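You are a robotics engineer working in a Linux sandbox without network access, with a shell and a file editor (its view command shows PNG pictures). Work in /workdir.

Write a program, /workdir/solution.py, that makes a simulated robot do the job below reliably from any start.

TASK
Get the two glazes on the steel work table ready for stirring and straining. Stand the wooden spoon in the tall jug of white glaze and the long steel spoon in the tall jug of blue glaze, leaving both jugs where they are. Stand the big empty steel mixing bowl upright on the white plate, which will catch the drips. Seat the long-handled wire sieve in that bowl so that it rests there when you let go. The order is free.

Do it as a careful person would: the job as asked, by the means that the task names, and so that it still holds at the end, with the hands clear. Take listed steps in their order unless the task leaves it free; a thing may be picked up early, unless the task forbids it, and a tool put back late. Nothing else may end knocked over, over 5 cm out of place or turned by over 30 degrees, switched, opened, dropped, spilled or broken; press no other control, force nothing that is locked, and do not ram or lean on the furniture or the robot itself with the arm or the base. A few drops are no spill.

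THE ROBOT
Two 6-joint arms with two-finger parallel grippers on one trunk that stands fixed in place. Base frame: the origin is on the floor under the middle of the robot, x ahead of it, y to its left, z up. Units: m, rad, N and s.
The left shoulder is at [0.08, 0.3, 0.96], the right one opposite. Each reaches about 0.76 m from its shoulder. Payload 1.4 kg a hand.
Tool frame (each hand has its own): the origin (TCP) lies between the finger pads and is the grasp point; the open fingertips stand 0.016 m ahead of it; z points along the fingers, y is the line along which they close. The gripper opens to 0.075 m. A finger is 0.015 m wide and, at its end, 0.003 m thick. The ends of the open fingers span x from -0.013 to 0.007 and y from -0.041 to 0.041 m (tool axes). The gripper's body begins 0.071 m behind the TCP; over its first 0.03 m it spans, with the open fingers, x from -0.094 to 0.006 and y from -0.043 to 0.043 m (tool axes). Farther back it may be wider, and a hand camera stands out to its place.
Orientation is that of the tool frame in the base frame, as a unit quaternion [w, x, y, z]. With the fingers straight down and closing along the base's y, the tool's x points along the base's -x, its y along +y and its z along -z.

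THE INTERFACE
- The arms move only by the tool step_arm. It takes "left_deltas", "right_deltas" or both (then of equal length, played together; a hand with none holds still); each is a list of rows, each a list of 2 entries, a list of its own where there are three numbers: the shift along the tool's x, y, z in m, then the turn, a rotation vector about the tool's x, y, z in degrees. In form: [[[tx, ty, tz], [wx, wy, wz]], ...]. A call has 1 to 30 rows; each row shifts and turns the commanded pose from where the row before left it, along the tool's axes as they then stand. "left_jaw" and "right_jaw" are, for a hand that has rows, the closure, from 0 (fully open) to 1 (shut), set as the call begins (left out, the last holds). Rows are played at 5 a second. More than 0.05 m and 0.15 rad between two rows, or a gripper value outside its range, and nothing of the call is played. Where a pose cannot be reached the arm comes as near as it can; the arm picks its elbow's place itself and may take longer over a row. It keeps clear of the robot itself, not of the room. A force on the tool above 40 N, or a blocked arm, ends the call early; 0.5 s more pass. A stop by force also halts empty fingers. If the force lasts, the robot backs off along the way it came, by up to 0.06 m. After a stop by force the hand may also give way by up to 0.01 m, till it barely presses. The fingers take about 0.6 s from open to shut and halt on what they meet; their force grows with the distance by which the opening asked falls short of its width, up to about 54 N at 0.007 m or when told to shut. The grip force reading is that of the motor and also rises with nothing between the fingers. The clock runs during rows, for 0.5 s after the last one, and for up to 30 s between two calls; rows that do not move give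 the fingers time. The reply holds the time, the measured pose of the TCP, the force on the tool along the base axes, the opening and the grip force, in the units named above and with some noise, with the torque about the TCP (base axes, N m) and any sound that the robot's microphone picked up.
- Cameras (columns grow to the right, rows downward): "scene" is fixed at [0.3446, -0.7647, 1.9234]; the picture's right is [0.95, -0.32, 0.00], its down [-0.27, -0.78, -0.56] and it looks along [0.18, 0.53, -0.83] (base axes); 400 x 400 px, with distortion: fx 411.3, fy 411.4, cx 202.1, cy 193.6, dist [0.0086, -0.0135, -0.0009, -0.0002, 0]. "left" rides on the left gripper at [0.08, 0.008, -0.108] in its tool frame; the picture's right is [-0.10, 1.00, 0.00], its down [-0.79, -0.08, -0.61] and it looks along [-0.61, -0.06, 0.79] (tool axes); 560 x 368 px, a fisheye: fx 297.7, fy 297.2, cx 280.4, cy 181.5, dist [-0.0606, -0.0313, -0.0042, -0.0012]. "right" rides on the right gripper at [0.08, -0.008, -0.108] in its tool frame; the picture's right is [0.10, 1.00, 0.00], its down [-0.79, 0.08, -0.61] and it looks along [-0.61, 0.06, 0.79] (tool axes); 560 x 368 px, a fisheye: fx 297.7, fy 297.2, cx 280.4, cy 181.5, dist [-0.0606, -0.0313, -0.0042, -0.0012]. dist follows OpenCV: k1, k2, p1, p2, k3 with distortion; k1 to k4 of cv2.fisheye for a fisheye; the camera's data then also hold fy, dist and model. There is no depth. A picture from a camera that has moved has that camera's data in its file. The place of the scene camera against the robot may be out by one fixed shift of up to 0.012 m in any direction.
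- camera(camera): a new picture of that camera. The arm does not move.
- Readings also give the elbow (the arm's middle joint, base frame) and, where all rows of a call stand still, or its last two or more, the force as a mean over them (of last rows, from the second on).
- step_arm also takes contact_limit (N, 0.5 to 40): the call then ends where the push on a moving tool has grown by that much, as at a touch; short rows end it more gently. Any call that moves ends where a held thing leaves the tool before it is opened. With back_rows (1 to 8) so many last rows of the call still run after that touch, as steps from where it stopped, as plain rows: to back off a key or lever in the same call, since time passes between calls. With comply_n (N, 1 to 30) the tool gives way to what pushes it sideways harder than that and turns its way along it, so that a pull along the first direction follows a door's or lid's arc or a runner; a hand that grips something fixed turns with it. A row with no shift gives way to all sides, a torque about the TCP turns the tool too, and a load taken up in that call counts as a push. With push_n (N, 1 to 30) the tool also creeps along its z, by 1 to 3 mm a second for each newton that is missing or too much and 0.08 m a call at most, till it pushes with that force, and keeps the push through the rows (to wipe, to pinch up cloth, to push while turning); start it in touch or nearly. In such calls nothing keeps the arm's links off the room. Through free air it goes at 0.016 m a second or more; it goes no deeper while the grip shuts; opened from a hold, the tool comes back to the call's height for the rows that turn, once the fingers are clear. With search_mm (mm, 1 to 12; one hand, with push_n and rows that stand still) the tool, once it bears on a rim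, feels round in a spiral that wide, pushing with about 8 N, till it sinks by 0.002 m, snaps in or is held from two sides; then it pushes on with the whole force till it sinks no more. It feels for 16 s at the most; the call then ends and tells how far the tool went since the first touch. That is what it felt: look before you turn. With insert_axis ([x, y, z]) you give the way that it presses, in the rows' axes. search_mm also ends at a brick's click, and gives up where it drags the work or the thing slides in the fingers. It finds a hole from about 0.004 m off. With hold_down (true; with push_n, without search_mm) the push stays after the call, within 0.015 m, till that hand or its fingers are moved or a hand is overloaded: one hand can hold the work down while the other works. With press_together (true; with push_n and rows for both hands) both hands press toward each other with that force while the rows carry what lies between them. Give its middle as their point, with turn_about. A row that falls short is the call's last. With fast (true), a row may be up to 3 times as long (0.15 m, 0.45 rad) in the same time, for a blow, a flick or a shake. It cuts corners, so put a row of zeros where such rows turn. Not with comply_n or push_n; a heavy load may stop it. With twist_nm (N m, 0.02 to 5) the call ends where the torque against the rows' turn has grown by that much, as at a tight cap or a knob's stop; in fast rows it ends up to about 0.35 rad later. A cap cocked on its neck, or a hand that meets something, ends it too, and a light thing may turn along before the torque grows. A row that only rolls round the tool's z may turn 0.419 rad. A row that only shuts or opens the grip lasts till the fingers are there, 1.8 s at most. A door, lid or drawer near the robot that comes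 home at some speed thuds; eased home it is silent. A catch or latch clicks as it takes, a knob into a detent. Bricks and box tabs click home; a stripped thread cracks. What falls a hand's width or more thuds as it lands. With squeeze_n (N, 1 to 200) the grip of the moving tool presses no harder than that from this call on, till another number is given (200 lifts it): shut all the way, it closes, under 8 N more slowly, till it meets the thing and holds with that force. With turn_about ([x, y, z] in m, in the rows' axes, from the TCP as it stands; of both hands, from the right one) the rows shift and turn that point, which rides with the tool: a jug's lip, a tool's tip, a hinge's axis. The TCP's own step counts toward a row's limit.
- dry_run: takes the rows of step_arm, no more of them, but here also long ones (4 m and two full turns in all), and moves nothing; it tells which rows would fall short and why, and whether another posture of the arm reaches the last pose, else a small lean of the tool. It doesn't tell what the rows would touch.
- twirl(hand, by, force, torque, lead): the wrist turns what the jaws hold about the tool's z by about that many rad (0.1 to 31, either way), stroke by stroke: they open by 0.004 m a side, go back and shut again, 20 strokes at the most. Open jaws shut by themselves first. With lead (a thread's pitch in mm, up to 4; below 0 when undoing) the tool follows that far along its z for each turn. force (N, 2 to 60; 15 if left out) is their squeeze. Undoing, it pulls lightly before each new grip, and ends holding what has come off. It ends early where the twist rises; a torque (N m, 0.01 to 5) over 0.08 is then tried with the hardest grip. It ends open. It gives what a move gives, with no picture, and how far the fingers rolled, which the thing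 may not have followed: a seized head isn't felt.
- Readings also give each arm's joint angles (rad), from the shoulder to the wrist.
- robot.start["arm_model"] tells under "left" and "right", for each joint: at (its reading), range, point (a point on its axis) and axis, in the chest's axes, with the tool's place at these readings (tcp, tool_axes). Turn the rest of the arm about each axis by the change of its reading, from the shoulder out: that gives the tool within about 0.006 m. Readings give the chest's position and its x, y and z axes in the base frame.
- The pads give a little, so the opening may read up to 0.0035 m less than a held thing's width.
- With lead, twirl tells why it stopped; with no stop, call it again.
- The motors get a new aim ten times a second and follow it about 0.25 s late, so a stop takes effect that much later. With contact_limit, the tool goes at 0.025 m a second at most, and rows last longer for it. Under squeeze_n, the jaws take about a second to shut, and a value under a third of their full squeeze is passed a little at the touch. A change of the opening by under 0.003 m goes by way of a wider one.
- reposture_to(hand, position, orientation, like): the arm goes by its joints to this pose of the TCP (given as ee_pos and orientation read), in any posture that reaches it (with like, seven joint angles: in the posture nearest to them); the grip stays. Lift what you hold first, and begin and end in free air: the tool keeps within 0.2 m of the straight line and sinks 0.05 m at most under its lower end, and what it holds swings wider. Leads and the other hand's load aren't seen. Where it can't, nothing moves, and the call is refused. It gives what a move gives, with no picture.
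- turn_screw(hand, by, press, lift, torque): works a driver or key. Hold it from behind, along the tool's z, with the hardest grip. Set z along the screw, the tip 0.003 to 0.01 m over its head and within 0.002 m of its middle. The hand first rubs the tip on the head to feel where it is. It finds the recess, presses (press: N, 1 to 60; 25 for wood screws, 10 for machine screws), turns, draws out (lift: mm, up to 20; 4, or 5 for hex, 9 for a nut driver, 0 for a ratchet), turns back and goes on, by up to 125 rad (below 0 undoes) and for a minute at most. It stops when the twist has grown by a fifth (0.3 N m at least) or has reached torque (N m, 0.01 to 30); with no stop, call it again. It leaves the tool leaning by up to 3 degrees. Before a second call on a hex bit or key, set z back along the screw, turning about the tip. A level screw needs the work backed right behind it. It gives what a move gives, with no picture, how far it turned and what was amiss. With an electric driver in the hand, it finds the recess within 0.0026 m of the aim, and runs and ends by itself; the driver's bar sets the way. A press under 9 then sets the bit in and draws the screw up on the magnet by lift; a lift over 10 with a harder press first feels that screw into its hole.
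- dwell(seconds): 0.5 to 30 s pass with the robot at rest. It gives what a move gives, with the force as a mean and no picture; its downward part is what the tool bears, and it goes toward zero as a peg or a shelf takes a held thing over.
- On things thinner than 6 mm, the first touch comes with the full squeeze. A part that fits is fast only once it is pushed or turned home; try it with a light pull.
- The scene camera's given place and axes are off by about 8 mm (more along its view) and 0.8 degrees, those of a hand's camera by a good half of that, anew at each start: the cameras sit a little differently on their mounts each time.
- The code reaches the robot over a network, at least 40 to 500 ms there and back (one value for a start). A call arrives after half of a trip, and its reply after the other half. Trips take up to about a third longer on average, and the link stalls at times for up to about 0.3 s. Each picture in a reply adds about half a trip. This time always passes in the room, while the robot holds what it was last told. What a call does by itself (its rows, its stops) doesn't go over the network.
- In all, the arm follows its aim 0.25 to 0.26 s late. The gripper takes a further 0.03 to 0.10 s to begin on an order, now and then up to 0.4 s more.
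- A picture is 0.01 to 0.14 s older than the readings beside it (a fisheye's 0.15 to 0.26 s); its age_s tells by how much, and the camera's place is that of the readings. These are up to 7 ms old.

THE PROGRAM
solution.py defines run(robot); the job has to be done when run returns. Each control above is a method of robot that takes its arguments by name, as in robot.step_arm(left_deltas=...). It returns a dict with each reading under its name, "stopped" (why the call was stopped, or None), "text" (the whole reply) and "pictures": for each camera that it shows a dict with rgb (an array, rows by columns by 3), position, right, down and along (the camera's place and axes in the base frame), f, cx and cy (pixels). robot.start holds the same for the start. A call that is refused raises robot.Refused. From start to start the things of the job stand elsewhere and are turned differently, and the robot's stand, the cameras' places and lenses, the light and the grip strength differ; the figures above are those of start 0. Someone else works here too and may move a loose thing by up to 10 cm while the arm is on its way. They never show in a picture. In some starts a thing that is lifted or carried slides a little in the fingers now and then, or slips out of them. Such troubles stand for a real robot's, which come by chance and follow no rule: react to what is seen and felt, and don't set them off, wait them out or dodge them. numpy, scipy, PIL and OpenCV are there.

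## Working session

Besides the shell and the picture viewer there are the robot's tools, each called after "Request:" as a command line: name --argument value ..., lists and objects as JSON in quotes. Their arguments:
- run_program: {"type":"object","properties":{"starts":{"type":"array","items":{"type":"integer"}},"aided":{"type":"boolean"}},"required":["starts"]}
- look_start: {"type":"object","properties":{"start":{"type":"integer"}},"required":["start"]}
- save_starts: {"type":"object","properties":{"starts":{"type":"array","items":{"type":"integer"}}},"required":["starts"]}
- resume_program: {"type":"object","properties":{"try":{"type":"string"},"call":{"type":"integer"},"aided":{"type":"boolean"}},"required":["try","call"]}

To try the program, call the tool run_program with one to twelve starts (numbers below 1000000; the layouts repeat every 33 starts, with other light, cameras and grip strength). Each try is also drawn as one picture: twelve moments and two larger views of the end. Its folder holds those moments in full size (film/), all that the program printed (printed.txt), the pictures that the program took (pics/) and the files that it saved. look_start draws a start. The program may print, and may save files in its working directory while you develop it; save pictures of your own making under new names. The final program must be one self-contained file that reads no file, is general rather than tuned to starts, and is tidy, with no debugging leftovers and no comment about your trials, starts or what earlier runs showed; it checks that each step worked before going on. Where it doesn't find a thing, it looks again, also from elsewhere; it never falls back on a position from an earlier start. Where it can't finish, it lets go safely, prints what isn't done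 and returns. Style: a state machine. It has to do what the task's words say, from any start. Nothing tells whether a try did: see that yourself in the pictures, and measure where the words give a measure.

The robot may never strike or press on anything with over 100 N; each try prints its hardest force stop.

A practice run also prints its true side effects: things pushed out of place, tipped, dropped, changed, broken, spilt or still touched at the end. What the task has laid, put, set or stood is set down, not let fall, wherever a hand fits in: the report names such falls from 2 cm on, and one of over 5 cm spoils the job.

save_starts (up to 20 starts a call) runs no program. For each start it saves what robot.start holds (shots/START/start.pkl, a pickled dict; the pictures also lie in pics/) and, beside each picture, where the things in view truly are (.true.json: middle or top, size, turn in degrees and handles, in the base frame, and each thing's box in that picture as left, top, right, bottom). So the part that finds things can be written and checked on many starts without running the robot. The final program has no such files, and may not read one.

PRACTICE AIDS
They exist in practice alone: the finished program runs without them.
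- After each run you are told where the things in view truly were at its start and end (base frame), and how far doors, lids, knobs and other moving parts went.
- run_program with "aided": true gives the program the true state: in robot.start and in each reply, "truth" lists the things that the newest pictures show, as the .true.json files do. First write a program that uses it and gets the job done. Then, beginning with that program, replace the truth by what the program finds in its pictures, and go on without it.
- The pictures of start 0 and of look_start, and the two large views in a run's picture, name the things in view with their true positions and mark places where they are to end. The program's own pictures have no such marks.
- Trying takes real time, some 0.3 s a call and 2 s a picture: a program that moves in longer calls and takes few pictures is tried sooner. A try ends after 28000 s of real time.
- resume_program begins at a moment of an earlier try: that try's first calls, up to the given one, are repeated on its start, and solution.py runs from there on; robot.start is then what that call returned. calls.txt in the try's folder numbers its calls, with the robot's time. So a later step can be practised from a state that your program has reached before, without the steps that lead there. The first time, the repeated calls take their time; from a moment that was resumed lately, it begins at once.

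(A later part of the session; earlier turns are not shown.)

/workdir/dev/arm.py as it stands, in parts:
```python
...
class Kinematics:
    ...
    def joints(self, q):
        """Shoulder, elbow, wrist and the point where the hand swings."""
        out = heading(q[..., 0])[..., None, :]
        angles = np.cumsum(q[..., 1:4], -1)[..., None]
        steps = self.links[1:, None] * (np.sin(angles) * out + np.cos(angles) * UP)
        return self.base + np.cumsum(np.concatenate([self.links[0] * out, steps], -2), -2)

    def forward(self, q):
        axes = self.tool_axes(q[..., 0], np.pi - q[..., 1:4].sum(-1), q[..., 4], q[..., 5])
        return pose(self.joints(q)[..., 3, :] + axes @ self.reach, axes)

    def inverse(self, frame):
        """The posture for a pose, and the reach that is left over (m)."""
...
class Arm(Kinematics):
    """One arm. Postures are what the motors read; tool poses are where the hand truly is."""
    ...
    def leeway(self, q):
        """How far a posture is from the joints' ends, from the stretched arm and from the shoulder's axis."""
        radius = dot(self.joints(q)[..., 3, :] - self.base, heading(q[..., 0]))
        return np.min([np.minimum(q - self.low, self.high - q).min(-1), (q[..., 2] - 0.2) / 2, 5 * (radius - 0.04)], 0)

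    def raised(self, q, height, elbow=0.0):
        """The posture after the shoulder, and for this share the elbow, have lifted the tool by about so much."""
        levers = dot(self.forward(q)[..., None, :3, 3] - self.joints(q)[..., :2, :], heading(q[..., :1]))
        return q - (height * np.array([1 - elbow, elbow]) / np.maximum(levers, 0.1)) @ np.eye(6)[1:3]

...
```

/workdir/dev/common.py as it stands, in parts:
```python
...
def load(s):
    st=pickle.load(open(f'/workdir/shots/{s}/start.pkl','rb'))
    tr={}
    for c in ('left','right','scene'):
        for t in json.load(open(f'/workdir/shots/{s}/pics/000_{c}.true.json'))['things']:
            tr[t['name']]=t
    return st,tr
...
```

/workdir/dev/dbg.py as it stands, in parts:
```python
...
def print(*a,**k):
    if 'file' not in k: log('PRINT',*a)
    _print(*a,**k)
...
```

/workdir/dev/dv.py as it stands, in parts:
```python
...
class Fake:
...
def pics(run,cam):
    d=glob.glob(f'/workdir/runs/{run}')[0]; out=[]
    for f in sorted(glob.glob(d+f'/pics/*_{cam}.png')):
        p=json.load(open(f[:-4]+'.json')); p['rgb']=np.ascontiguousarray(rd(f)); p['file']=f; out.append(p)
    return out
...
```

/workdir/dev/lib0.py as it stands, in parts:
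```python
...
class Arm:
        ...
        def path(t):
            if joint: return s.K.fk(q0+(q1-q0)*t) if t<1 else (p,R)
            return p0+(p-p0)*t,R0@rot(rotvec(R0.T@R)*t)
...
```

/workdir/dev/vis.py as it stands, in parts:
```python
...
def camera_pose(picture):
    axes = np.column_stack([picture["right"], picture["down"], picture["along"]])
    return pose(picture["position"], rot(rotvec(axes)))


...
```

```bash
cd /workdir/dev; cat plan.py
```

```text
# Planning


def handle_grasps(places, leans, tilts, backwards):
    """Pinches from above on a handle along x. The hand leans toward +x; its camera looks from +x unless backwards."""
    return moved(places, 0, 0) @ turned(0, tilts) @ turned(1, leans) @ turned(2, 180 * backwards) @ turned(0, 180.0)


@dataclasses.dataclass
class Handling:
    """The ways to hold a thing and to set it down, each with its cost."""

    grasps: np.ndarray          # tool poses in the thing's frame
    grasp_costs: np.ndarray
    goals: np.ndarray           # the thing's frames once it is set down
    goal_costs: np.ndarray
    opening: float              # of the fingers, to take hold
    release: float              # of the fingers, to let go
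    drop: float                 # the height from which it is lowered
    target: str = None          # what it is set on or in, unless that is the table
    elbow: float = 0.0          # the elbow's share in lowering it
    retreat: np.ndarray = None  # from where the hand comes, unless from above

    def hovering(self, arm, poses, height):
        """The postures so far before the hand gets to these poses to take hold: above them, or along the retreat."""
        if self.retreat is None:
            return arm.raised(arm.solve(poses)[0], height)
        return arm.solve(shifted(poses, height * self.retreat))[0]

    def raised(self, arm, q, height):
        """The posture on the way down to q that has the thing this much higher."""
        return arm.raised(q, height, self.elbow)

    def placings(self, arm, grasp):
        """For each goal, the posture and its cost."""
        postures, leeway = arm.solve(self.goals @ grasp)
        over = self.raised(arm, postures, self.drop + 0.03)
        return postures, self.goal_costs + cramp(np.minimum(leeway, arm.leeway(over)))


def rim_grasps(rim, radius, depth, arounds, slants):
    """Pinches on a round rim, slanted about the line along which the fingers close."""
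    around, slant, side = grid(arounds, slants, (-90.0, 90.0))
    return (rim @ turned(2, around) @ moved(radius, 0, 0) @ turned(1, 12.0) @ moved(0, 0, -depth)
            @ turned(2, side) @ turned(1, slant) @ turned(0, 180.0)), around, slant


def bowl_handling(room, loose):
    """Pinches on the rim. A goal short of the plate's middle is a last resort; the other arm then centres the bowl."""
    grasps, _, slant = rim_grasps(moved(0, 0, 0.125), 0.1245, 0.026, np.arange(0, 360, 10.0), np.arange(-15, 61, 7.5))
    tilts = np.arange(-12, 13, 4.0) if loose else (0.0,)
    short, yaw, x, y = grid((0.0, 0.03, 0.06), np.arange(0, 360, 5.0), tilts, tilts)
    tilt = np.hypot(x, y)
    goals = (moved(0, -short, 0.005 + 0.001 * tilt + 0.3 * short) @ room.things[PLATE]
             @ turned(0, x) @ turned(1, y) @ turned(2, yaw))
    return Handling(grasps, (slant / 60) ** 2, goals, (tilt / 6) ** 2 + 300 * short, 0.05, 0.05, 0.11, PLATE)


def spoon_grasps(name, places, leans, backwards):
    """The steel handle is flat and sinks to the table at its end, so there both fingertips must be down."""
    tilts = (-25, -20, -15, -10, -6, -3, 0, 3, 6, 10, 15, 20, 25.0)
    place, lean, tilt, backwards = grid(places, leans, tilts, backwards)
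    most = 15.0 if name == WOODEN else np.interp(place, (0.14, 0.16, 0.21, 0.23), (25, 15, 4, 2))
    grasps = handle_grasps(LENGTH[name] / 2 - place, lean, tilt, backwards)
    tips = apply(grasps, box_corners((-0.013, 0.007), (-0.02, 0.02), (0.016,)))
    grasps[:, 2, 3] += 0.0015 - tips[..., 2].min(1)
    return grasps[abs(tilt) <= most], ((lean / 40) ** 2 + 1.5 * (tilt / most) ** 2)[abs(tilt) <= most]


def spoon_handling(room, name, loose):
    places, best = {WOODEN: ((0.23, 0.24, 0.25, 0.26), 0.25), STEEL: ((0.21, 0.22, 0.23), 0.222)}[name]
    grasps, costs = spoon_grasps(name, places, np.arange(-15, 31, 5.0), (0,))
    costs += ((LENGTH[name] / 2 - grasps[:, 0, 3] - best) / 0.018) ** 2
    around, lean, out, above = grid(np.arange(0, 360, 10.0), np.arange(-5, 21, 5.0), (-0.015, 0.0, 0.015),
                                    (0.0, 0.008, 0.016) if loose else (0.0,))
    goals = (room.things[TARGET[name]] @ turned(2, around) @ moved(out, 0, 0.009 + above) @ turned(1, 90 + lean)
             @ moved(-LENGTH[name] / 2, 0, -0.008))
    return Handling(grasps, costs, goals, ((lean - 12) / 20) ** 2 + 60 * above, 0.036, 0.036, 0.235, TARGET[name], 0.5)


def sieve_grasps():
    """Pinches on the rim, clear of handle and ear."""
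    arounds = np.r_[-130:-39:10.0, 40:131:10.0]
    grasps, around, slant = rim_grasps(SIEVE_RIM, 0.085, 0.015, arounds, np.arange(-30, 61, 7.5))
    return grasps, (slant / 60) ** 2 + (around / 120) ** 2


def sieve_handling(room, loose):
    """The handle is best kept along the table, where a slip does least harm."""
    (grasps, grasp_costs), hand = sieve_grasps(), hand_balls(0.018)
    gaps = SHAPES[BOWL].distance(apply(SEAT @ grasps, hand[:, :3]).reshape(-1, 3), True).reshape(len(grasps), -1)
    grasp_costs += crowding((gaps - hand[:, 3]).min(1)) / 2
    tilts = (-8.0, 0.0, 8.0) if loose else (0.0,)
    yaw, aside, pitch, roll = grid(np.arange(0, 360, 10.0), (-0.01, 0.0, 0.01), tilts, tilts)
    goals = (moved(*room.things[BOWL][:3, 3]) @ turned(2, yaw) @ moved(0, aside, 0.002 * np.maximum(pitch, 0)) @ SEAT
             @ SIEVE_RIM @ turned(0, roll) @ turned(1, pitch) @ np.linalg.inv(SIEVE_RIM))
    costs = 4 * np.cos(np.radians(yaw)) ** 2 + (pitch / 6) ** 2 + (roll / 6) ** 2
    return Handling(grasps, grasp_costs, goals, costs, 0.05, 0.018, 0.14, BOWL)


def handling(room, name, loose=False):
    """loose: with goals that allow for a thing that has shifted in the fingers."""
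    if name in LENGTH:
        return spoon_handling(room, name, loose)
    return (bowl_handling if name == BOWL else sieve_handling)(room, loose)


def table_ways(frame, x, y, yaw):
    """Runs of frames that end level on the table, shifted and turned by so much from this one."""
    middle = frame[:3, 3] + SIEVE_RIM[2, 3] * frame[:3, 2]
    ends = moved(middle[0] + x, middle[1] + y, TABLE) @ turned(2, np.degrees(bearing(frame[:3, 1])) - 90 + yaw)
    return np.stack([blend(frame, end, np.linspace(0, 1, 9)) for end in ends], 1)


def turning_handling(arm, room, name, way):
    """Ways to lay a spoon or the sieve afresh on the table, so that the arm can take it up as way needs."""
    shifts = np.arange(-0.12, 0.13, 0.04)
    now, balls = room.things[name], SHAPES[name].balls
    x, y, yaw = grid(shifts, shifts, np.arange(-105, 106, 15.0))
    sweep = table_ways(now, x, y, yaw)
    points = apply(sweep, balls[:, :3])
    gaps = room.clearance(points, balls[:, 3], skip=(name,)).min(-1)
    front = points[..., 0].min(-1)
    squeeze = np.maximum(np.minimum(gaps[0], 0.012) - gaps[1:].min(0), 0)
    free = (squeeze < 0.012) & (front[-1] >= np.minimum(front[0] - 0.005, room.front()))
    goals = sweep[-1, free]
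    effort = crowding(gaps[-1, free] / 2) + (4 * np.hypot(x, y) + abs(yaw) / 300 + 400 * squeeze)[free]
    if name == SIEVE:
        (grasps, costs), effort = sieve_grasps(), effort + 2 * exposure(room, goals)
    else:
        grasps, costs = spoon_grasps(name, np.arange(0.11, 0.22, 0.025), np.arange(-30, 31, 10.0), (0, 1))
    ahead = way.grasp_costs + [best_placing(arm, room, name, way, grasp)[0] for grasp in way.grasps]
    few = np.argsort(ahead)[:30]
    poses = goals[:, None] @ way.grasps[few]
    best = np.argsort(effort + (ahead[few] + cramp(arm.solve(poses)[1] - 0.1)).min(1))[:60]
    again = ahead[few] + picking_costs(arm, room, name, way, poses[best].reshape(-1, 4, 4), 0.1).reshape(-1, len(few))
    return Handling(grasps, costs, goals[best], effort[best] + again.min(1), way.opening, way.opening, 0.06,
                    retreat=0.6 * now[:3, 2] if overhangs(name, now) else None)


def exposure(room, frames):
    """The cost of leaving the sieve near the table's edge, or with its handle across the table."""
    return 4 * frames[:, 0, 0] ** 2 + 20 * np.maximum(room.front() + 0.12 - frames[:, 0, 3], 0)


def cramp(leeway):
    """The cost of a posture that is near the end of the arm's range."""
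    return np.where(leeway > 0.045, (np.maximum(0.25 - leeway, 0) / 0.17) ** 2, np.inf)


def crowding(gap):
    """The cost of passing this near to something."""
    return np.where(gap > 0.002, (np.maximum(0.025 - gap, 0) / 0.012) ** 2, np.inf)


def held_balls(name, grasp):
    balls = SHAPES[name].balls
    return np.column_stack([apply(np.linalg.inv(grasp), balls[:, :3]), balls[:, 3]])


def best_placing(arm, room, name, way, grasp, like=None):
    """The cheapest way to set the thing down from this grasp: (cost, posture, goal). like: a posture to keep to."""
    (postures, costs), load = way.placings(arm, grasp), held_balls(name, grasp)
    if like is not None:
        costs += 4 * ((postures - like) ** 2).sum(1)

    def tightness(q):
        points, radii = arm.balls(q, way.release, load)
        gaps = room.clearance(points, radii, skip=(name,), hollow=(way.target,))
        if name not in LENGTH:
            mine = slice(-4 - len(load), -4)
            gaps[:, mine] = room.clearance(points[:, mine], radii[mine], skip=(name, way.target, PLATE))
        return crowding(gaps.min(1))

    few, best = np.argsort(costs)[:120], (np.inf, None, None)
    least = costs[few] + tightness(postures[few])
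    for bound, i in sorted(zip(least, few))[:20]:
        if bound >= best[0]:
            break
        descent = np.linspace(postures[i], way.raised(arm, postures[i], way.drop), int(way.drop / 0.025) + 2)
        cost = costs[i] + tightness(descent).max()
        if cost < best[0]:
            best = (cost, postures[i], way.goals[i])
    return best


def picking_costs(arm, room, name, way, poses, spare=0.0):
    """What it costs the open hand to come down to each of these poses."""
    postures, leeway = arm.solve(poses)
    over = way.hovering(arm, poses, HOVER)
    costs = cramp(np.minimum(leeway - spare, arm.leeway(over)))
    usable = np.isfinite(costs)
    points, radii = arm.balls(np.linspace(postures[usable], over[usable], 4), way.opening)
    gaps = room.clearance(points, radii, skip=(name,)).min((0, 2))
    above = (points[0, :, :, 2] - radii - TABLE)[:, radii >= 0.005].min(1)
    costs[usable] += crowding(np.minimum(gaps, above + 0.01))
    return costs


def best_grasp(arm, room, name, way):
    """The cheapest grasp from which the thing can also be set down: (cost, grasp)."""
    own = SHAPES[name].distance(apply(way.grasps, HAND_BODY[:, :3]).reshape(-1, 3), True)
    costs = way.grasp_costs + crowding((own.reshape(-1, len(HAND_BODY)) - HAND_BODY[:, 3]).min(1) + 0.005)
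    costs += picking_costs(arm, room, name, way, room.things[name] @ way.grasps)
    grasps, costs = way.grasps[np.isfinite(costs)], costs[np.isfinite(costs)]
    least, best = costs + way.placings(arm, grasps[:, None])[1].min(1, initial=np.inf), (np.inf, None)
    for i in np.argsort(least)[:60]:
        if least[i] >= best[0] - 0.1:
            break
        cost = costs[i] + best_placing(arm, room, name, way, grasps[i])[0]
        if cost < best[0]:
            best = (cost, grasps[i])
    return best


def low_way(arm, room, grasp, goal):
    """Frames just above the table that take the sieve in from the edge and turn it toward the goal's heading."""
    now = room.things[SIEVE]
    turn = (np.degrees(bearing(goal[:3, 1]) - bearing(now[:3, 1])) + 180) % 360 - 180
    x, y, yaw = grid(np.arange(0, 0.15, 0.02), np.arange(-0.06, 0.07, 0.03), np.linspace(0, turn, 7))
    ways = shifted(table_ways(now, x, y, yaw), SKIM * UP)
    postures, leeway = arm.solve(ways @ grasp)
    postures = np.vstack([postures, np.linspace(postures[-1], arm.raised(postures[-1], HOVER), 5)])
    gaps = room.clearance(*arm.balls(postures, 0.01, held_balls(SIEVE, grasp)), skip=(SIEVE,)).min(-1)
    costs = (cramp(leeway.min(0) + 0.02) / 4 + crowding(gaps.min(0) + max(0.02 - gaps[0, 0], 0))
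             + exposure(room, ways[-1]) + 2 * np.hypot(x, y))
    return ways[:, costs.argmin()] if np.isfinite(costs).any() else ways[:1, 0]


def route(arm, room, goal, skip=(), level=None):
    """Postures from the present one to the goal, round what is in the way. level: a tool direction to keep upright."""
    t = np.linspace(0, 1, 25)[:, None]
    line = arm.posture() * (1 - t) + goal * t
    bumps = np.hstack([np.sin(np.pi * t) ** 0.7, np.sin(2 * np.pi * t)])
    rods = arm.other.rods()

    def paths(rows):
        return line + bumps @ rows.reshape(-1, 2, 6)

    def gaps(q):
        points, radii = arm.balls(q, arm.jaw)
        beside = rods.distance(points[..., ::4, :].reshape(-1, 3), False).reshape(*q.shape[:-1], -1) - radii[::4]
        above = points[..., 2] - radii - TABLE
        return np.minimum(np.minimum(room.clearance(points, radii, skip), above).min(-1), beside.min(-1))

    first, last = gaps(line[[0, -1]])
    widening = min(0.08 * np.linalg.norm(goal - line[0]), 0.1)
    wanted = np.minimum(0.04, np.minimum(first + widening * t, last + widening * (1 - t))[:, 0])

    def score(rows):
        q = paths(rows)
        cost = 3000 * (np.maximum(wanted - gaps(q), 0) ** 2 + np.maximum(0.07 - arm.leeway(q), 0) ** 2).sum(1)
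        if level is not None:
            cost += 10 * np.maximum(0.9 - (arm.tool_at(q)[..., :3, :3] @ level)[..., 2], 0).mean(1)
        return -cost - 8 * (np.diff(q, axis=1) ** 2 * [3, 3, 2, 1, 1, 0.5]).sum((1, 2))

    def safe(q, margin):
        clear = (gaps(q) >= np.minimum(margin, wanted - 0.008)).all()
        return clear and arm.leeway(q[1:]).min() > min(0.02, arm.leeway(q[0]))

    def commands(q):
        return (t * q + (1 - t) * arm.trimmed(q))[1:]

    if safe(line, 0.04):
        return commands(line)
    spread = [0.2, 0.25, 0.25, 0.3, 0.2, 0.2] + [0.15] * 6
    for lift, rounds in ((0.3, 8), (0.7, 16)):
        best = paths(maximise(score, -lift * np.eye(12)[1], spread, rounds, 72))[0]
        if safe(best, 0.015):
            return commands(best)
    raise Setback("no free way for the arm")
```

```bash
cd /workdir/dev; cat dbg.py; ./mkd.sh dbg.py; cat mkd.sh; sed -n 1,60p dv.py
```

```text
# ---------------- development wrapper
import pickle, time
NAMES={'steel mixing bowl':(BOWL,0),'white plate':(PLATE,0),'sieve':(SIEVE,-0.061),'wooden spoon':(WOODEN,0),'serving spoon':(STEEL,0),'white glaze jug':(WHITE,0.0185),'blue glaze jug':(BLUE,0.0185)}
np.set_printoptions(precision=3,suppress=True,linewidth=200)
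G=dict(n=0,truth={},t=0,last=None,rec=[],views={},fit=None)
def log(*a):
    with open('log.txt','a') as f: print(*a,file=f)
class Proxy:
    def __init__(s,r): s.r=r; s.start=r.start; s.Refused=r.Refused; s.note(r.start)
    def note(s,r):
        G['t']=r.get('time_s',G['t']); t=r.get('truth') or []
        if isinstance(t,dict): t=t.get('things',t)
        for a in t:
            if a['name'] in NAMES:
                n=NAMES[a['name']][0]; o=G['truth'].get(n); a=dict(a,n=G['n'])
                if o and n!=G.get('busy') and (np.linalg.norm(np.subtract(a['centre'],o['centre']))>(0.015 if n==G.get('near') else 0.004) or abs((a['yaw']-o['yaw']+180)%360-180)>8): log('    !!MOVED',n,o['centre'],o['yaw'],o['tilt'],'->',a['centre'],a['yaw'],a['tilt'],'calls',o['n'],G['n'])
                G['truth'][n]=a
    def __getattr__(s,k):
        def f(**kw):
            r=getattr(s.r,k)(**kw); G['n']+=1; s.note(r)
            snd=[(a,b) for a,b in r.items() if 'sound' in a or 'heard' in a]
            if r.get('stopped') or snd: log('    STOP',G['n'],str(r.get('stopped'))[:70],snd or '')
            return r
        return f
def err(name,F):
    t=G['truth'].get(name)
    if F is None: return 'None'
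    o='at %s yaw %.0f tilt %.0f'%(F[:3,3],np.degrees(bearing(F[:3,0])),np.degrees(np.arccos(np.clip(F[2,2],-1,1))))
    if not t: return o
    off={v[0]:v[1] for v in NAMES.values()}[name]
    c=apply(F,np.array([[-off,0,t['size'][2]/2]]))[0]
    o+=' ERR %s'%((c-t['centre'])*1000).round()
    if 'handles' in t:
        h={WOODEN:(-0.059,0,0.006),STEEL:(-0.037,0,0.010),SIEVE:(0.169,0,0.061)}[name]
        o+=' h %s'%((apply(F,np.array([h]))[0]-t['handles'][0])*1000).round()
    return o+' true yaw %.0f tilt %.0f age %d'%(t['yaw'],t['tilt'],G['n']-t['n'])
def wrap(cls,name,after,before=None):
    f=getattr(cls,name)
    def g(s,*a,**k):
        b=before and before(s,*a,**k); r=f(s,*a,**k); after(s,r,b,*a,**k); return r
    setattr(cls,name,g)
def _look(s,r,b,arm=None): r.index=G['n']; r.camera=arm.hand if arm else 'scene'
wrap(Eyes,'look',_look)
def _fit(s,r,b,*a,**k): G['fit']=r
wrap(Looks,'best_fit',_fit)
def _ev(s,r,b,*a): G['ev']=r
wrap(Looks,'evidence',_ev)
def keep(kind):
    def before(s,*a,**k):
        views=[x for x in a if isinstance(x,list)][0]; vs=[]
        for v in views:
            d={k:x for k,x in v.__dict__.items() if k not in('rgb','fields','free')}; d['free']=cv2.imencode('.png',v.free)[1]; vs.append(d)
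        args=[(x.hand,x.tool(),x.reading('opening')) if isinstance(x,Arm) else x for x in a if not isinstance(x,list)]
        G['rec'].append(dict(kind=kind,n=G['n'],views=vs,args=args,things=dict(s.room.things),doubtful=set(s.room.doubtful),truth=dict(G['truth'])))
        return time.process_time()
    return before
def dt(b): return '%.1fs'%(time.process_time()-b)
wrap(Eyes,'search',lambda s,r,b,name,*a:log('  search',name,r,'%.2f'%G['fit'][1],err(name,s.room.things[name] if r else G['fit'][0]),dt(b)),keep('search'))
wrap(Eyes,'search_bottles',lambda s,r,b,*a:log('  bottles',*[f[:2,3] for f in s.room.bottles]),keep('bottles'))
wrap(Eyes,'recheck',lambda s,r,b,name,*a:log('  recheck',name,'%.2f'%G['pl'],'seen %.0f'%G['ev'][1].sum(),err(name,r)),keep('recheck'))
def _held(s,r,b,arm,name,grasp,views):
    d=np.linalg.inv(grasp)@np.linalg.inv(G['fit'][0])@arm.tool(); d=np.linalg.inv(d)
    log('  held',name,'%.2f'%G['fit'][1],'shift',(d[:3,3]*1000).round(),'turn',np.degrees(rotvec(d[:3,:3])).round(),'open',arm.reading('opening'),err(name,G['fit'][0]),dt(b))
wrap(Eyes,'held',_held,keep('held'))
def _sg(s,r,b,name,view,grasp):
    d=np.linalg.inv(s.room.things[name]@grasp)@G['fit'][0]@grasp; a,n=G['ev'].sum((1,2)); log('  sighted %.2f of %.0f'%(a/(n+1e-3),n),(d[:3,3]*1000).round(),err(name,r))
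wrap(Eyes,'sighted',_sg)
wrap(Job,'draw_in',lambda s,r,b:log('  drawn in',err(SIEVE,s.room.things[SIEVE]),'open',s.arm.reading('opening')))
wrap(Eyes,'standing',lambda s,r,b,name,*a:log('  standing',name,'%.2f'%G['fit'][1],err(name,G['fit'][0])),keep('standing'))
wrap(Eyes,'seated',lambda s,r,b,*a:log('  seated','%.2f'%G['fit'][1],err(SIEVE,G['fit'][0])),keep('seated'))
wrap(Eyes,'align',lambda s,r,b:log('  aligned',r.camera,(s.correction[:3,3]*1000).round(),np.degrees(rotvec(s.correction[:3,:3])).round(1)))
def _pl(s,r,b,*a): G['pl']=r
wrap(Looks,'plausibility',_pl)
wrap(Arm,'calibrate',lambda s,r,b,v:log('  calibrated',s.hand,np.degrees(s.turn_error).round(1)))
wrap(Arm,'grip',lambda s,r,b,o,*a:log('  grip',o,*a,'->',s.reading('opening'),'call',G['n']))
wrap(Job,'plan',lambda s,r,b:log('  plan',r[0].hand,'TURN' if r[1].target is None else 'direct',r[2][:3,3],r[2][:3,2].round(2),np.degrees(r[0].solve(s.room.things[s.name]@r[2])[0]).round(),dt(b)),lambda s:time.process_time())
wrap(Job,'bring_over',lambda s,r,b:log('  over change %.2f'%r,np.degrees(s.placing).round(),dt(b)),lambda s:time.process_time())
def _state(k):
    def before(s):
        G['busy']=s.name if k in('carry','align','place','turn','right','verify') else None
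        G['near']=s.name if k=='grasp' else None
        if k!='choose': log(k.upper(),s.name,'call',G['n'],'t',G['t'])
    wrap(Job,'on_'+k,lambda *a:None,before)
for _k in State:
    if _k is not State.END: _state(_k.name.lower())
_print=print
def print(*a,**k):
    if 'file' not in k: log('PRINT',*a)
    _print(*a,**k)
def run(robot):
    job=Job(Proxy(robot))
    try: job.run()
    finally:
        pickle.dump(G['rec'],open('rec.pkl','wb')); log('END',G['n'],G['t'],dict(job.tries),'cpu %.0f'%time.process_time())
#!/bin/bash
cd /workdir/dev; ./mk.sh core.py shapes.py vis.py outl.py eyes.py arm.py plan.py job.py "$@"
from common import *
import time
for f in ('core','shapes','vis','outl','eyes','arm','plan','job','aid'): exec(compile(open(f'/workdir/dev/{f}.py').read(),f+'.py','exec'))
np.set_printoptions(precision=2,suppress=True,linewidth=200)
class Fake:
    def __init__(s,st): s.start=st
def pics(run,cam):
    d=glob.glob(f'/workdir/runs/{run}')[0]; out=[]
    for f in sorted(glob.glob(d+f'/pics/*_{cam}.png')):
        p=json.load(open(f[:-4]+'.json')); p['rgb']=np.ascontiguousarray(rd(f)); p['file']=f; out.append(p)
    return out
def draw(im,view,w,F,col,sc=1):
    a,b=(view.project(apply(F,w[:,k:k+3])) for k in (0,3))
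    for p,q in zip((a+.5)*sc-.5,(b+.5)*sc-.5):
        if max(abs(p).max(),abs(q).max())<3000: cv2.line(im,tuple(np.int32(p*16)),tuple(np.int32(q*16)),col,1,cv2.LINE_AA,4)
SURV=(0,1,7,11,27,32,3,5,13,14,19,22,29,36)
def survey(s):
    st,tr=load(s); A={h:Arm(Fake(st),h) for h in ('right','left')}; V={}
    cf=f'/tmp/cal{s}.pkl'; C=pickle.load(open(cf,'rb')) if os.path.exists(cf) else {}
    run=[r for r in (f'008_start{s}',f'012_start{s}') if os.path.exists('/workdir/runs/'+r)][0]
    for h,a in A.items():
        a.reply={h+'_opening':0.004}
        if h in C: a.turn_error,a.mount=C[h]
        V[h]=[a.view(p) for p in pics(run,h)[1:]]
        if h not in C: a.calibrate(V[h]); C[h]=(a.turn_error,a.mount)
    pickle.dump(C,open(cf,'wb')); V['scene']=View(pics(run,'scene')[-1])
    return st,tr,A,V
def records(run,kind=None):
    d=f'/workdir/runs/{run}'; out=[]
    for r in pickle.load(open(d+'/rec.pkl','rb')):
        if kind and r['kind']!=kind: continue
        r['run']=run; r['load']=lambda r=r:[mkview(d,v) for v in r['views']]; out.append(r)
    return out
def mkview(d,v):
    w=View.__new__(View); w.__dict__.update(v); w.free=cv2.imdecode(v['free'],0); w.fields={}
    cams=[int(l.split()[0]) for l in open(d+'/calls.txt') if l.split()[-1]=='camera']
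    files=[f for f in sorted(glob.glob(d+'/pics/*.png'),key=lambda f:int(os.path.basename(f).split('_')[0])) if not os.path.basename(f).startswith('000')]
    w.file=files[cams.index(v['index'])]; assert v['camera'] in w.file
    w.rgb=np.ascontiguousarray(rd(w.file)); return w
def shown(v,sc=1):
    im=v.rgb.copy(); im[v.free==0]=(im[v.free==0]*0.6+[0,0,90]).astype(np.uint8); return cv2.resize(im,None,fx=sc,fy=sc,interpolation=cv2.INTER_CUBIC)
class Hand:
    def __init__(s,a): s.hand,s.T,s.o=a
    def tool(s): return s.T
    def reading(s,k): return s.o
def eyes_for(r):
    e=Eyes.__new__(Eyes); e.room=Room(); e.room.things=dict(r['things']); e.room.doubtful=set(r['doubtful']); st,_=load(0); e.arms=[Arm(Fake(st),h) for h in('right','left')]; return e
def edges(name): return LOOKS[name].probes[LOOKS[name].probes[:,7]==0]
OFF={v[0]:v[1] for v in NAMES.values()}
HND={WOODEN:(-0.059,0,0.006),STEEL:(-0.037,0,0.010),SIEVE:(0.169,0,0.061)}
def perr(name,F,t):
    """error (mm) of centre and, for handled things, of the far end"""
    c=apply(F,np.array([[-OFF[name],0,t['size'][2]/2]]))[0]-t['centre']
    if name not in HND: return c*1000,c*1000
    h=apply(F,np.array([HND[name]]))[0]-t['handles'][0]
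    k=(LENGTH[name]/2/-HND[name][0]) if name in LENGTH else 0.061/0.108
    return c*1000,(c+(c-h)*k)*1000
def corr_of(run):
    out={}
    for l in open(f'/workdir/runs/{run}/log.txt'):
```

Request:
run_program --starts '[1011]' --aided true

```text
start 1011: the program ran to its end; ended at 566 s after 280 calls; force stops 0; side effects: none; picture: runs/039_start1011/film.png
truly, at the start (base frame, m): wooden spoon middle [0.46, -0.43, 0.908], turned 90.0 degrees; white glaze jug middle [0.482, -0.201, 1.002], turned -75.0 degrees; griddle stand middle [-1.065, -0.272, 0.325], turned 90.0 degrees; serving spoon middle [0.52, -0.45, 0.911], turned 90.0 degrees; blue glaze jug middle [0.492, -0.068, 1.0], turned 16.0 degrees; steel mixing bowl middle [0.65, -0.45, 0.962], turned 90.0 degrees; plate top [0.515, 0.16, 0.905], turned 90.0 degrees; sieve middle [0.537, 0.48, 0.946], turned -89.0 degrees; white plate middle [0.515, 0.16, 0.913], turned 90.0 degrees; teal gel colour middle [0.478, -0.647, 0.956], turned 85.0 degrees; large sponge crumb middle [0.492, 0.012, 0.904], turned 110.0 degrees; lid middle [0.478, -0.647, 1.008], turned 85.0 degrees; egg yellow gel colour middle [0.49, -0.699, 0.956], turned 100.0 degrees; lid middle [0.49, -0.699, 1.008], turned 100.0 degrees; white gel colour middle [0.478, -0.751, 0.956], turned 115.0 degrees; lid middle [0.478, -0.751, 1.008], turned 115.0 degrees
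truly, at the end (base frame, m): wooden spoon middle [0.441, -0.213, 1.05], turned -1.0 degrees; white glaze jug middle [0.482, -0.201, 1.002], turned -75.0 degrees; griddle stand middle [-1.065, -0.272, 0.325], turned 90.0 degrees; serving spoon middle [0.535, -0.035, 1.034], turned -145.0 degrees; blue glaze jug middle [0.492, -0.068, 1.0], turned 16.0 degrees; steel mixing bowl middle [0.513, 0.162, 0.967], turned 143.0 degrees; plate top [0.515, 0.16, 0.905], turned 90.0 degrees; sieve middle [0.479, 0.088, 0.991], turned -118.0 degrees; lid middle [0.478, -0.647, 1.008], turned 85.0 degrees; lid middle [0.49, -0.699, 1.008], turned 100.0 degrees; teal gel colour middle [0.478, -0.647, 0.956], turned 85.0 degrees; lid middle [0.478, -0.751, 1.008], turned 115.0 degrees
```

```bash
cd /workdir/dev; ./mkd.sh; cd ../runs/039_start1011; cat log.txt | cut -c1-230 | sed -n 1,75p; diff <(head -125 calls.txt) <(head -125 ../038_start1011/calls.txt) | head -20
```

```text
SURVEY None call 0 t 0.0
  calibrated right [ 0.8  0.  -1.4  3.4]
  calibrated left [-0.1  2.   0.5 -2.2]
  search mixing bowl True 0.69 at [ 0.647 -0.443  0.9  ] yaw 0 tilt 0 ERR [-3.  7.  1.] true yaw 90 tilt 0 age 0 3.6s
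  search blue jug True 0.51 at [ 0.506 -0.06   0.9  ] yaw 15 tilt 0 ERR [-3.  3.  0.] true yaw 16 tilt 0 age 0 3.6s
  search plate True 0.78 at [0.509 0.159 0.9  ] yaw 1 tilt 0 ERR [-6. -1.  0.] true yaw 90 tilt 0 age 1 3.1s
  search sieve True 0.62 at [0.537 0.534 0.9  ] yaw -89 tilt 0 ERR [ 0. -7.  1.] h [ 1. -7.  0.] true yaw -89 tilt 0 age 0 3.6s
  search white jug True 0.48 at [ 0.484 -0.216  0.9  ] yaw -76 tilt 0 ERR [-2.  3. -0.] true yaw -75 tilt 0 age 0 3.4s
  search wooden spoon True 0.77 at [ 0.459 -0.424  0.9  ] yaw 90 tilt 0 ERR [-1.  6.  0.] h [-1.  6.  0.] true yaw 90 tilt 0 age 0 4.4s
  search steel spoon True 0.95 at [ 0.52  -0.445  0.9  ] yaw 89 tilt 0 ERR [-0.  5. -1.] h [-1.  5.  0.] true yaw 90 tilt 0 age 0 4.5s
  aligned scene [ 4. -6.  9.] [ 0.5 -0.4 -0.4]
  bottles [ 0.492 -0.695] [ 0.48  -0.747] [ 0.48  -0.643]
LOCATE mixing bowl call 50 t 94.9
APPROACH mixing bowl call 50 t 94.9
  plan right direct [-0.103  0.06   0.1  ] [ 0.3   0.12 -0.94] [-19.  35.  46.  84.  14.  98.] 0.3s
AIM mixing bowl call 51 t 132.5
  recheck mixing bowl 1.18 seen 160 at [ 0.647 -0.444  0.9  ] yaw -0 tilt 0 ERR [-3.  6.  1.] true yaw 90 tilt 0 age 0
  recheck mixing bowl 1.19 seen 143 at [ 0.648 -0.445  0.9  ] yaw -1 tilt 0 ERR [-2.  5.  1.] true yaw 90 tilt 0 age 0
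GRASP mixing bowl call 57 t 136.7
  grip 0.0 -> 0.0167 call 61
CARRY mixing bowl call 61 t 144.7
  over change inf [ 43.  46.  26.  91.  10. 110.] 0.4s
ALIGN mixing bowl call 63 t 153.7
  held mixing bowl 0.59 shift [-6.  3. -0.] turn [1. 4. 4.] open 0.0164 at [0.49  0.134 1.037] yaw 47 tilt 11 ERR [-4.  1.  1.] true yaw 135 tilt 12 age 0 0.3s
  recheck plate 1.19 seen 167 at [0.512 0.159 0.9  ] yaw 1 tilt 0 ERR [-3. -1.  0.] true yaw 90 tilt 0 age 0
  over change 0.15 [ 45.  42.  33.  86.   5. 102.] 0.1s
  held mixing bowl 0.55 shift [1. 1. 1.] turn [0. 1. 1.] open 0.0164 at [0.489 0.138 1.026] yaw 54 tilt 10 ERR [-2.  1. -1.] true yaw 142 tilt 11 age 0 0.3s
  recheck plate 1.19 seen 150 at [0.511 0.159 0.9  ] yaw 1 tilt 0 ERR [-4. -1.  0.] true yaw 90 tilt 0 age 0
  over change 0.02 [ 45.  42.  33.  86.   4. 101.] 0.1s
PLACE mixing bowl call 68 t 156.7
  grip 0.05 -> 0.0505 call 75
VERIFY mixing bowl call 76 t 175.0
  search mixing bowl True 0.74 at [0.511 0.16  0.905] yaw 0 tilt 0 ERR [-2. -2.  1.] true yaw 142 tilt 0 age 0 1.9s
LOCATE wooden spoon call 93 t 206.8
APPROACH wooden spoon call 93 t 206.8
  plan right direct [-0.101  0.     0.018] [-0.17 -0.   -0.98] [-31.  46.  39.  90.  -7.  55.] 0.9s
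AIM wooden spoon call 94 t 216.0
  recheck wooden spoon 0.75 seen 84 at [ 0.458 -0.425  0.9  ] yaw 91 tilt 0 ERR [-2.  5.  0.] h [-1.  5.  0.] true yaw 90 tilt 0 age 0
  recheck wooden spoon 0.82 seen 65 at [ 0.458 -0.426  0.9  ] yaw 91 tilt 0 ERR [-2.  4.  0.] h [-1.  4.  0.] true yaw 90 tilt 0 age 0
GRASP wooden spoon call 100 t 220.5
  grip 0.0 -> 0.0112 call 103
CARRY wooden spoon call 103 t 227.7
  over change inf [ 29. -20. 134. -49. -32. -17.] 0.3s
ALIGN wooden spoon call 105 t 238.1
  held wooden spoon 0.40 shift [-2.  2.  3.] turn [ 0. -1. -0.] open 0.0112 at [ 0.386 -0.26   1.338] yaw 21 tilt 130 ERR [8. 0. 2.] h [9. 0. 3.] true yaw 21 tilt 131 age 0 0.5s
  recheck white jug 0.82 seen 289 at [ 0.485 -0.218  0.9  ] yaw -76 tilt 0 ERR [-1.  1. -0.] true yaw -75 tilt 0 age 0
  over change 0.06 [ 29. -21. 134. -46. -32. -16.] 0.0s
PLACE wooden spoon call 108 t 238.1
  grip 0.036 -> 0.0363 call 113
VERIFY wooden spoon call 114 t 254.6
  recheck white jug 0.82 seen 1338 at [ 0.485 -0.216  0.9  ] yaw -76 tilt 0 ERR [-1.  3. -0.] true yaw -75 tilt 0 age 0
  standing wooden spoon 0.78 at [ 0.45  -0.214  1.046] yaw 1 tilt 104 ERR [ 1.  0. -6.] h [ 2.  1. -6.] true yaw -1 tilt 104 age 0
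LOCATE steel spoon call 130 t 283.1
APPROACH steel spoon call 130 t 283.1
  plan right TURN [-0.001  0.     0.02 ] [ 0.   -0.1  -0.99] [ -13.   41.   50.   84.    3. -105.] 1.9s
AIM steel spoon call 131 t 291.8
  recheck steel spoon 1.21 seen 123 at [ 0.521 -0.445  0.9  ] yaw 89 tilt 0 ERR [ 1.  5. -1.] h [1. 5. 0.] true yaw 90 tilt 0 age 0
  recheck steel spoon 1.22 seen 93 at [ 0.521 -0.444  0.9  ] yaw 88 tilt 0 ERR [ 1.  6. -1.] h [-0.  6.  0.] true yaw 90 tilt 0 age 0
GRASP steel spoon call 137 t 296.2
  grip 0.0 -> 0.009 call 141
TURN steel spoon call 141 t 304.8
  grip 0.036 -> 0.036 call 143
LOCATE steel spoon call 144 t 313.9
  search steel spoon True 0.90 at [ 0.512 -0.404  0.9  ] yaw 60 tilt 0 ERR [ 0.  7. -1.] h [ 1.  7. -1.] true yaw 58 tilt 14 age 0 2.9s
APPROACH steel spoon call 160 t 340.0
  plan right direct [-0.086  0.     0.02 ] [ 0.26 -0.   -0.97] [-35.  42.  52.  88.  16.  82.] 0.4s
AIM steel spoon call 161 t 350.5
  recheck steel spoon 1.06 seen 125 at [ 0.512 -0.404  0.9  ] yaw 61 tilt 0 ERR [-0.  7. -1.] h [ 1.  7. -1.] true yaw 58 tilt 14 age 0
  recheck steel spoon 1.14 seen 112 at [ 0.512 -0.405  0.9  ] yaw 62 tilt 0 ERR [-0.  6. -1.] h [ 2.  5. -1.] true yaw 58 tilt 14 age 0
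GRASP steel spoon call 167 t 354.9
  grip 0.0 -> 0.0155 call 172
CARRY steel spoon call 172 t 364.9
  over change inf [31. -6. 98.  7. -5. -2.] 0.4s
ALIGN steel spoon call 175 t 376.4
  held steel spoon 0.32 shift [-4.  0.  1.] turn [-1.  2.  1.] open 0.0155 at [ 0.453 -0.088  1.313] yaw 32 tilt 123 ERR [ 4. -1.  1.] h [6. 0. 2.] true yaw 33 tilt 127 age 0 0.5s
10,15c10,15
< 10 23.5 s step_arm
< 11 23.7 s camera
< 12 26.0 s step_arm
< 13 26.2 s camera
< 14 30.7 s step_arm
< 15 30.9 s camera
---
> 10 23.4 s step_arm
> 11 23.6 s camera
> 12 25.9 s step_arm
> 13 26.1 s camera
> 14 30.6 s step_arm
> 15 30.8 s camera
17c17
< 17 35.2 s camera
---
> 17 35.1 s camera
19c19
< 19 39.9 s camera
```

Request:
save_starts --starts '[1011]'

```text
shots/1011: start.pkl, pics/000_scene.true.json, pics/000_right.true.json, pics/000_left.true.json
```

```bash
cd /workdir/dev; cat common.py | head -30; sed -n 1,200p core.py | grep -n "def \|^[A-Z_, ]* = " | head -60
```

```text
import pickle, json, numpy as np, cv2
def load(s):
    st=pickle.load(open(f'/workdir/shots/{s}/start.pkl','rb'))
    tr={}
    for c in ('left','right','scene'):
        for t in json.load(open(f'/workdir/shots/{s}/pics/000_{c}.true.json'))['things']:
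            tr[t['name']]=t
    return st,tr
def save(n,rgb): cv2.imwrite(n,np.ascontiguousarray(rgb[...,::-1]))
import glob,os
def montage(ims,cols,name,labels=None):
    h=max(i.shape[0] for i in ims); w=max(i.shape[1] for i in ims)
    rows=(len(ims)+cols-1)//cols
    M=np.zeros((h*rows,w*cols,3),np.uint8)
    for k,i in enumerate(ims):
        i=np.ascontiguousarray(i).copy()
        if labels: cv2.putText(i,str(labels[k]),(4,16),0,0.55,(255,255,0),2)
        M[k//cols*h:k//cols*h+i.shape[0],k%cols*w:k%cols*w+i.shape[1]]=i
    save(name,M)
def rd(f): return cv2.imread(f)[...,::-1]
17:UP = np.array([0.0, 0.0, 1.0])
18:TABLE = 0.90    # height of the table's top
19:OPEN = 0.075    # the gripper's widest opening
20:NARROW = 0.004  # the opening with which an empty hand travels
21:HOVER = 0.12    # how far above a thing the hand stops to look
22:SKIM = 0.025    # how far above the table the sieve is first moved
28:def rot(vector):
32:def rotvec(matrix):
36:def unit(v):
40:def dot(a, b):
44:def heading(angle):
49:def bearing(v):
53:def pose(position, axes):
60:def apply(frame, points):
64:def shifted(frame, by):
70:def blend(a, b, t):
76:def grid(*values):
81:def turned(axis, degrees):
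86:def moved(x, y, z):
90:def box_corners(xs, ys, zs):
94:def chain(points):
100:def ring(radius, height, count=48):
104:def balls_along(a, b, radius, gap=0.02):
109:def signed_corner(a, b):
113:def maximise(score, start, spread, rounds=8, count=120):
```

```bash
cd /workdir/dev; export OMP_NUM_THREADS=1; cat > t1011.py <<'E'
from dv import *
st,tr=load(1011); a=Arm(Fake(st),'right'); print(a.base, np.degrees(a.low).round(), np.degrees(a.high).round())
for run in ('038_start1011','039_start1011'):
    print(run)
    for p in pics(run,'right'):
        k=int(os.path.basename(p['file']).split('_')[0])
        if 110<k<150:
            F=camera_pose(p)@np.linalg.inv(a.built_mount); q=a.inverse(F)[0]
            print(k,F[:3,3],F[:3,2],np.degrees(q).round(), 'wrist',a.joints(q)[3])
q=np.radians([29,-20,134,-49,-32,-17.])
for h in (0,0.035,0.1,0.235,0.265):
    r=a.raised(q,h,0.5); print(h,np.degrees(r).round(),a.forward(r)[:3,3],a.forward(r)[:3,2],a.joints(r)[3],a.leeway(r))
E
python3 t1011.py
```

```text
[ 0.06 -0.3   0.96] [-148.  -88.  -12.  -74.  -88. -118.] [173. 118. 161. 102.  88. 118.]
038_start1011
112 [ 0.34 -0.47  1.32] [ 0.94  0.28 -0.18] [-57.  -3.  42.  85.  70. -70.] wrist [ 0.18 -0.49  1.38]
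116 [ 0.46 -0.52  1.04] [ 0.32 -0.2  -0.93] [-34.  29.  42.  86.   0.  54.] wrist [ 0.41 -0.53  1.2 ]
121 [ 0.46 -0.53  0.98] [ 0.22 -0.14 -0.97] [-34.  36.  44.  85.   0.  54.] wrist [ 0.43 -0.55  1.15]
135 [0.39 0.22 1.4 ] [0.46 0.53 0.71] [ 61.  39.  29. -24.  -8.  -8.] wrist [0.29 0.11 1.31]
039_start1011
113 [ 0.34 -0.47  1.32] [ 0.94  0.29 -0.19] [-57.  -3.  41.  86.  71. -71.] wrist [ 0.18 -0.49  1.38]
117 [ 0.46 -0.52  1.04] [ 0.24 -0.29 -0.93] [-31.  31.  38.  90.  -7.  55.] wrist [ 0.42 -0.52  1.21]
120 [ 0.46 -0.53  0.98] [ 0.12 -0.23 -0.97] [-31.  38.  39.  90.  -7.  55.] wrist [ 0.44 -0.53  1.15]
130 [ 0.3  -0.28  1.39] [ 0.59 -0.28  0.75] [ 29. -41. 116. -48. -32. -17.] wrist [ 0.17 -0.24  1.29]
139 [ 0.47 -0.33  1.28] [ 0.88 -0.18 -0.45] [   9.   -5.   59.   64.  -19. -109.] wrist [ 0.32 -0.26  1.34]
141 [ 0.43 -0.12  1.28] [ 0.85  0.28 -0.45] [  39.   -5.   59.   64.  -19. -110.] wrist [ 0.26 -0.13  1.34]
144 [ 0.3  -0.18  1.23] [ 0.68  0.33 -0.65] [ 27. -12.  50.  93.  -1.  -0.] wrist [ 0.22 -0.22  1.37]
146 [ 0.33 -0.32  1.23] [ 0.76 -0.05 -0.64] [ -4. -13.  49.  93.  -0.   0.] wrist [ 0.23 -0.31  1.37]
148 [ 0.47 -0.33  1.28] [ 0.89  0.05 -0.45] [-16.  -6.  60.  64.  17. 110.] wrist [ 0.31 -0.37  1.34]
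0 [ 29. -20. 134. -49. -32. -17.] [ 0.43 -0.21  1.16] [ 0.93 -0.09  0.36] [ 0.26 -0.19  1.14] 0.4403391203852133
0.035 [ 29. -23. 132. -49. -32. -17.] [ 0.42 -0.21  1.19] [ 0.9  -0.11  0.43] [ 0.25 -0.19  1.16] 0.4403391203852133
0.1 [ 29. -28. 127. -49. -32. -17.] [ 0.4  -0.23  1.25] [ 0.83 -0.15  0.54] [ 0.24 -0.2   1.2 ] 0.4403391203852133
0.235 [ 29. -39. 119. -49. -32. -17.] [ 0.32 -0.27  1.37] [ 0.63 -0.26  0.73] [ 0.18 -0.23  1.28] 0.4403391203852133
0.265 [ 29. -42. 117. -49. -32. -17.] [ 0.3  -0.28  1.39] [ 0.58 -0.29  0.76] [ 0.16 -0.24  1.29] 0.39562270475462596
```

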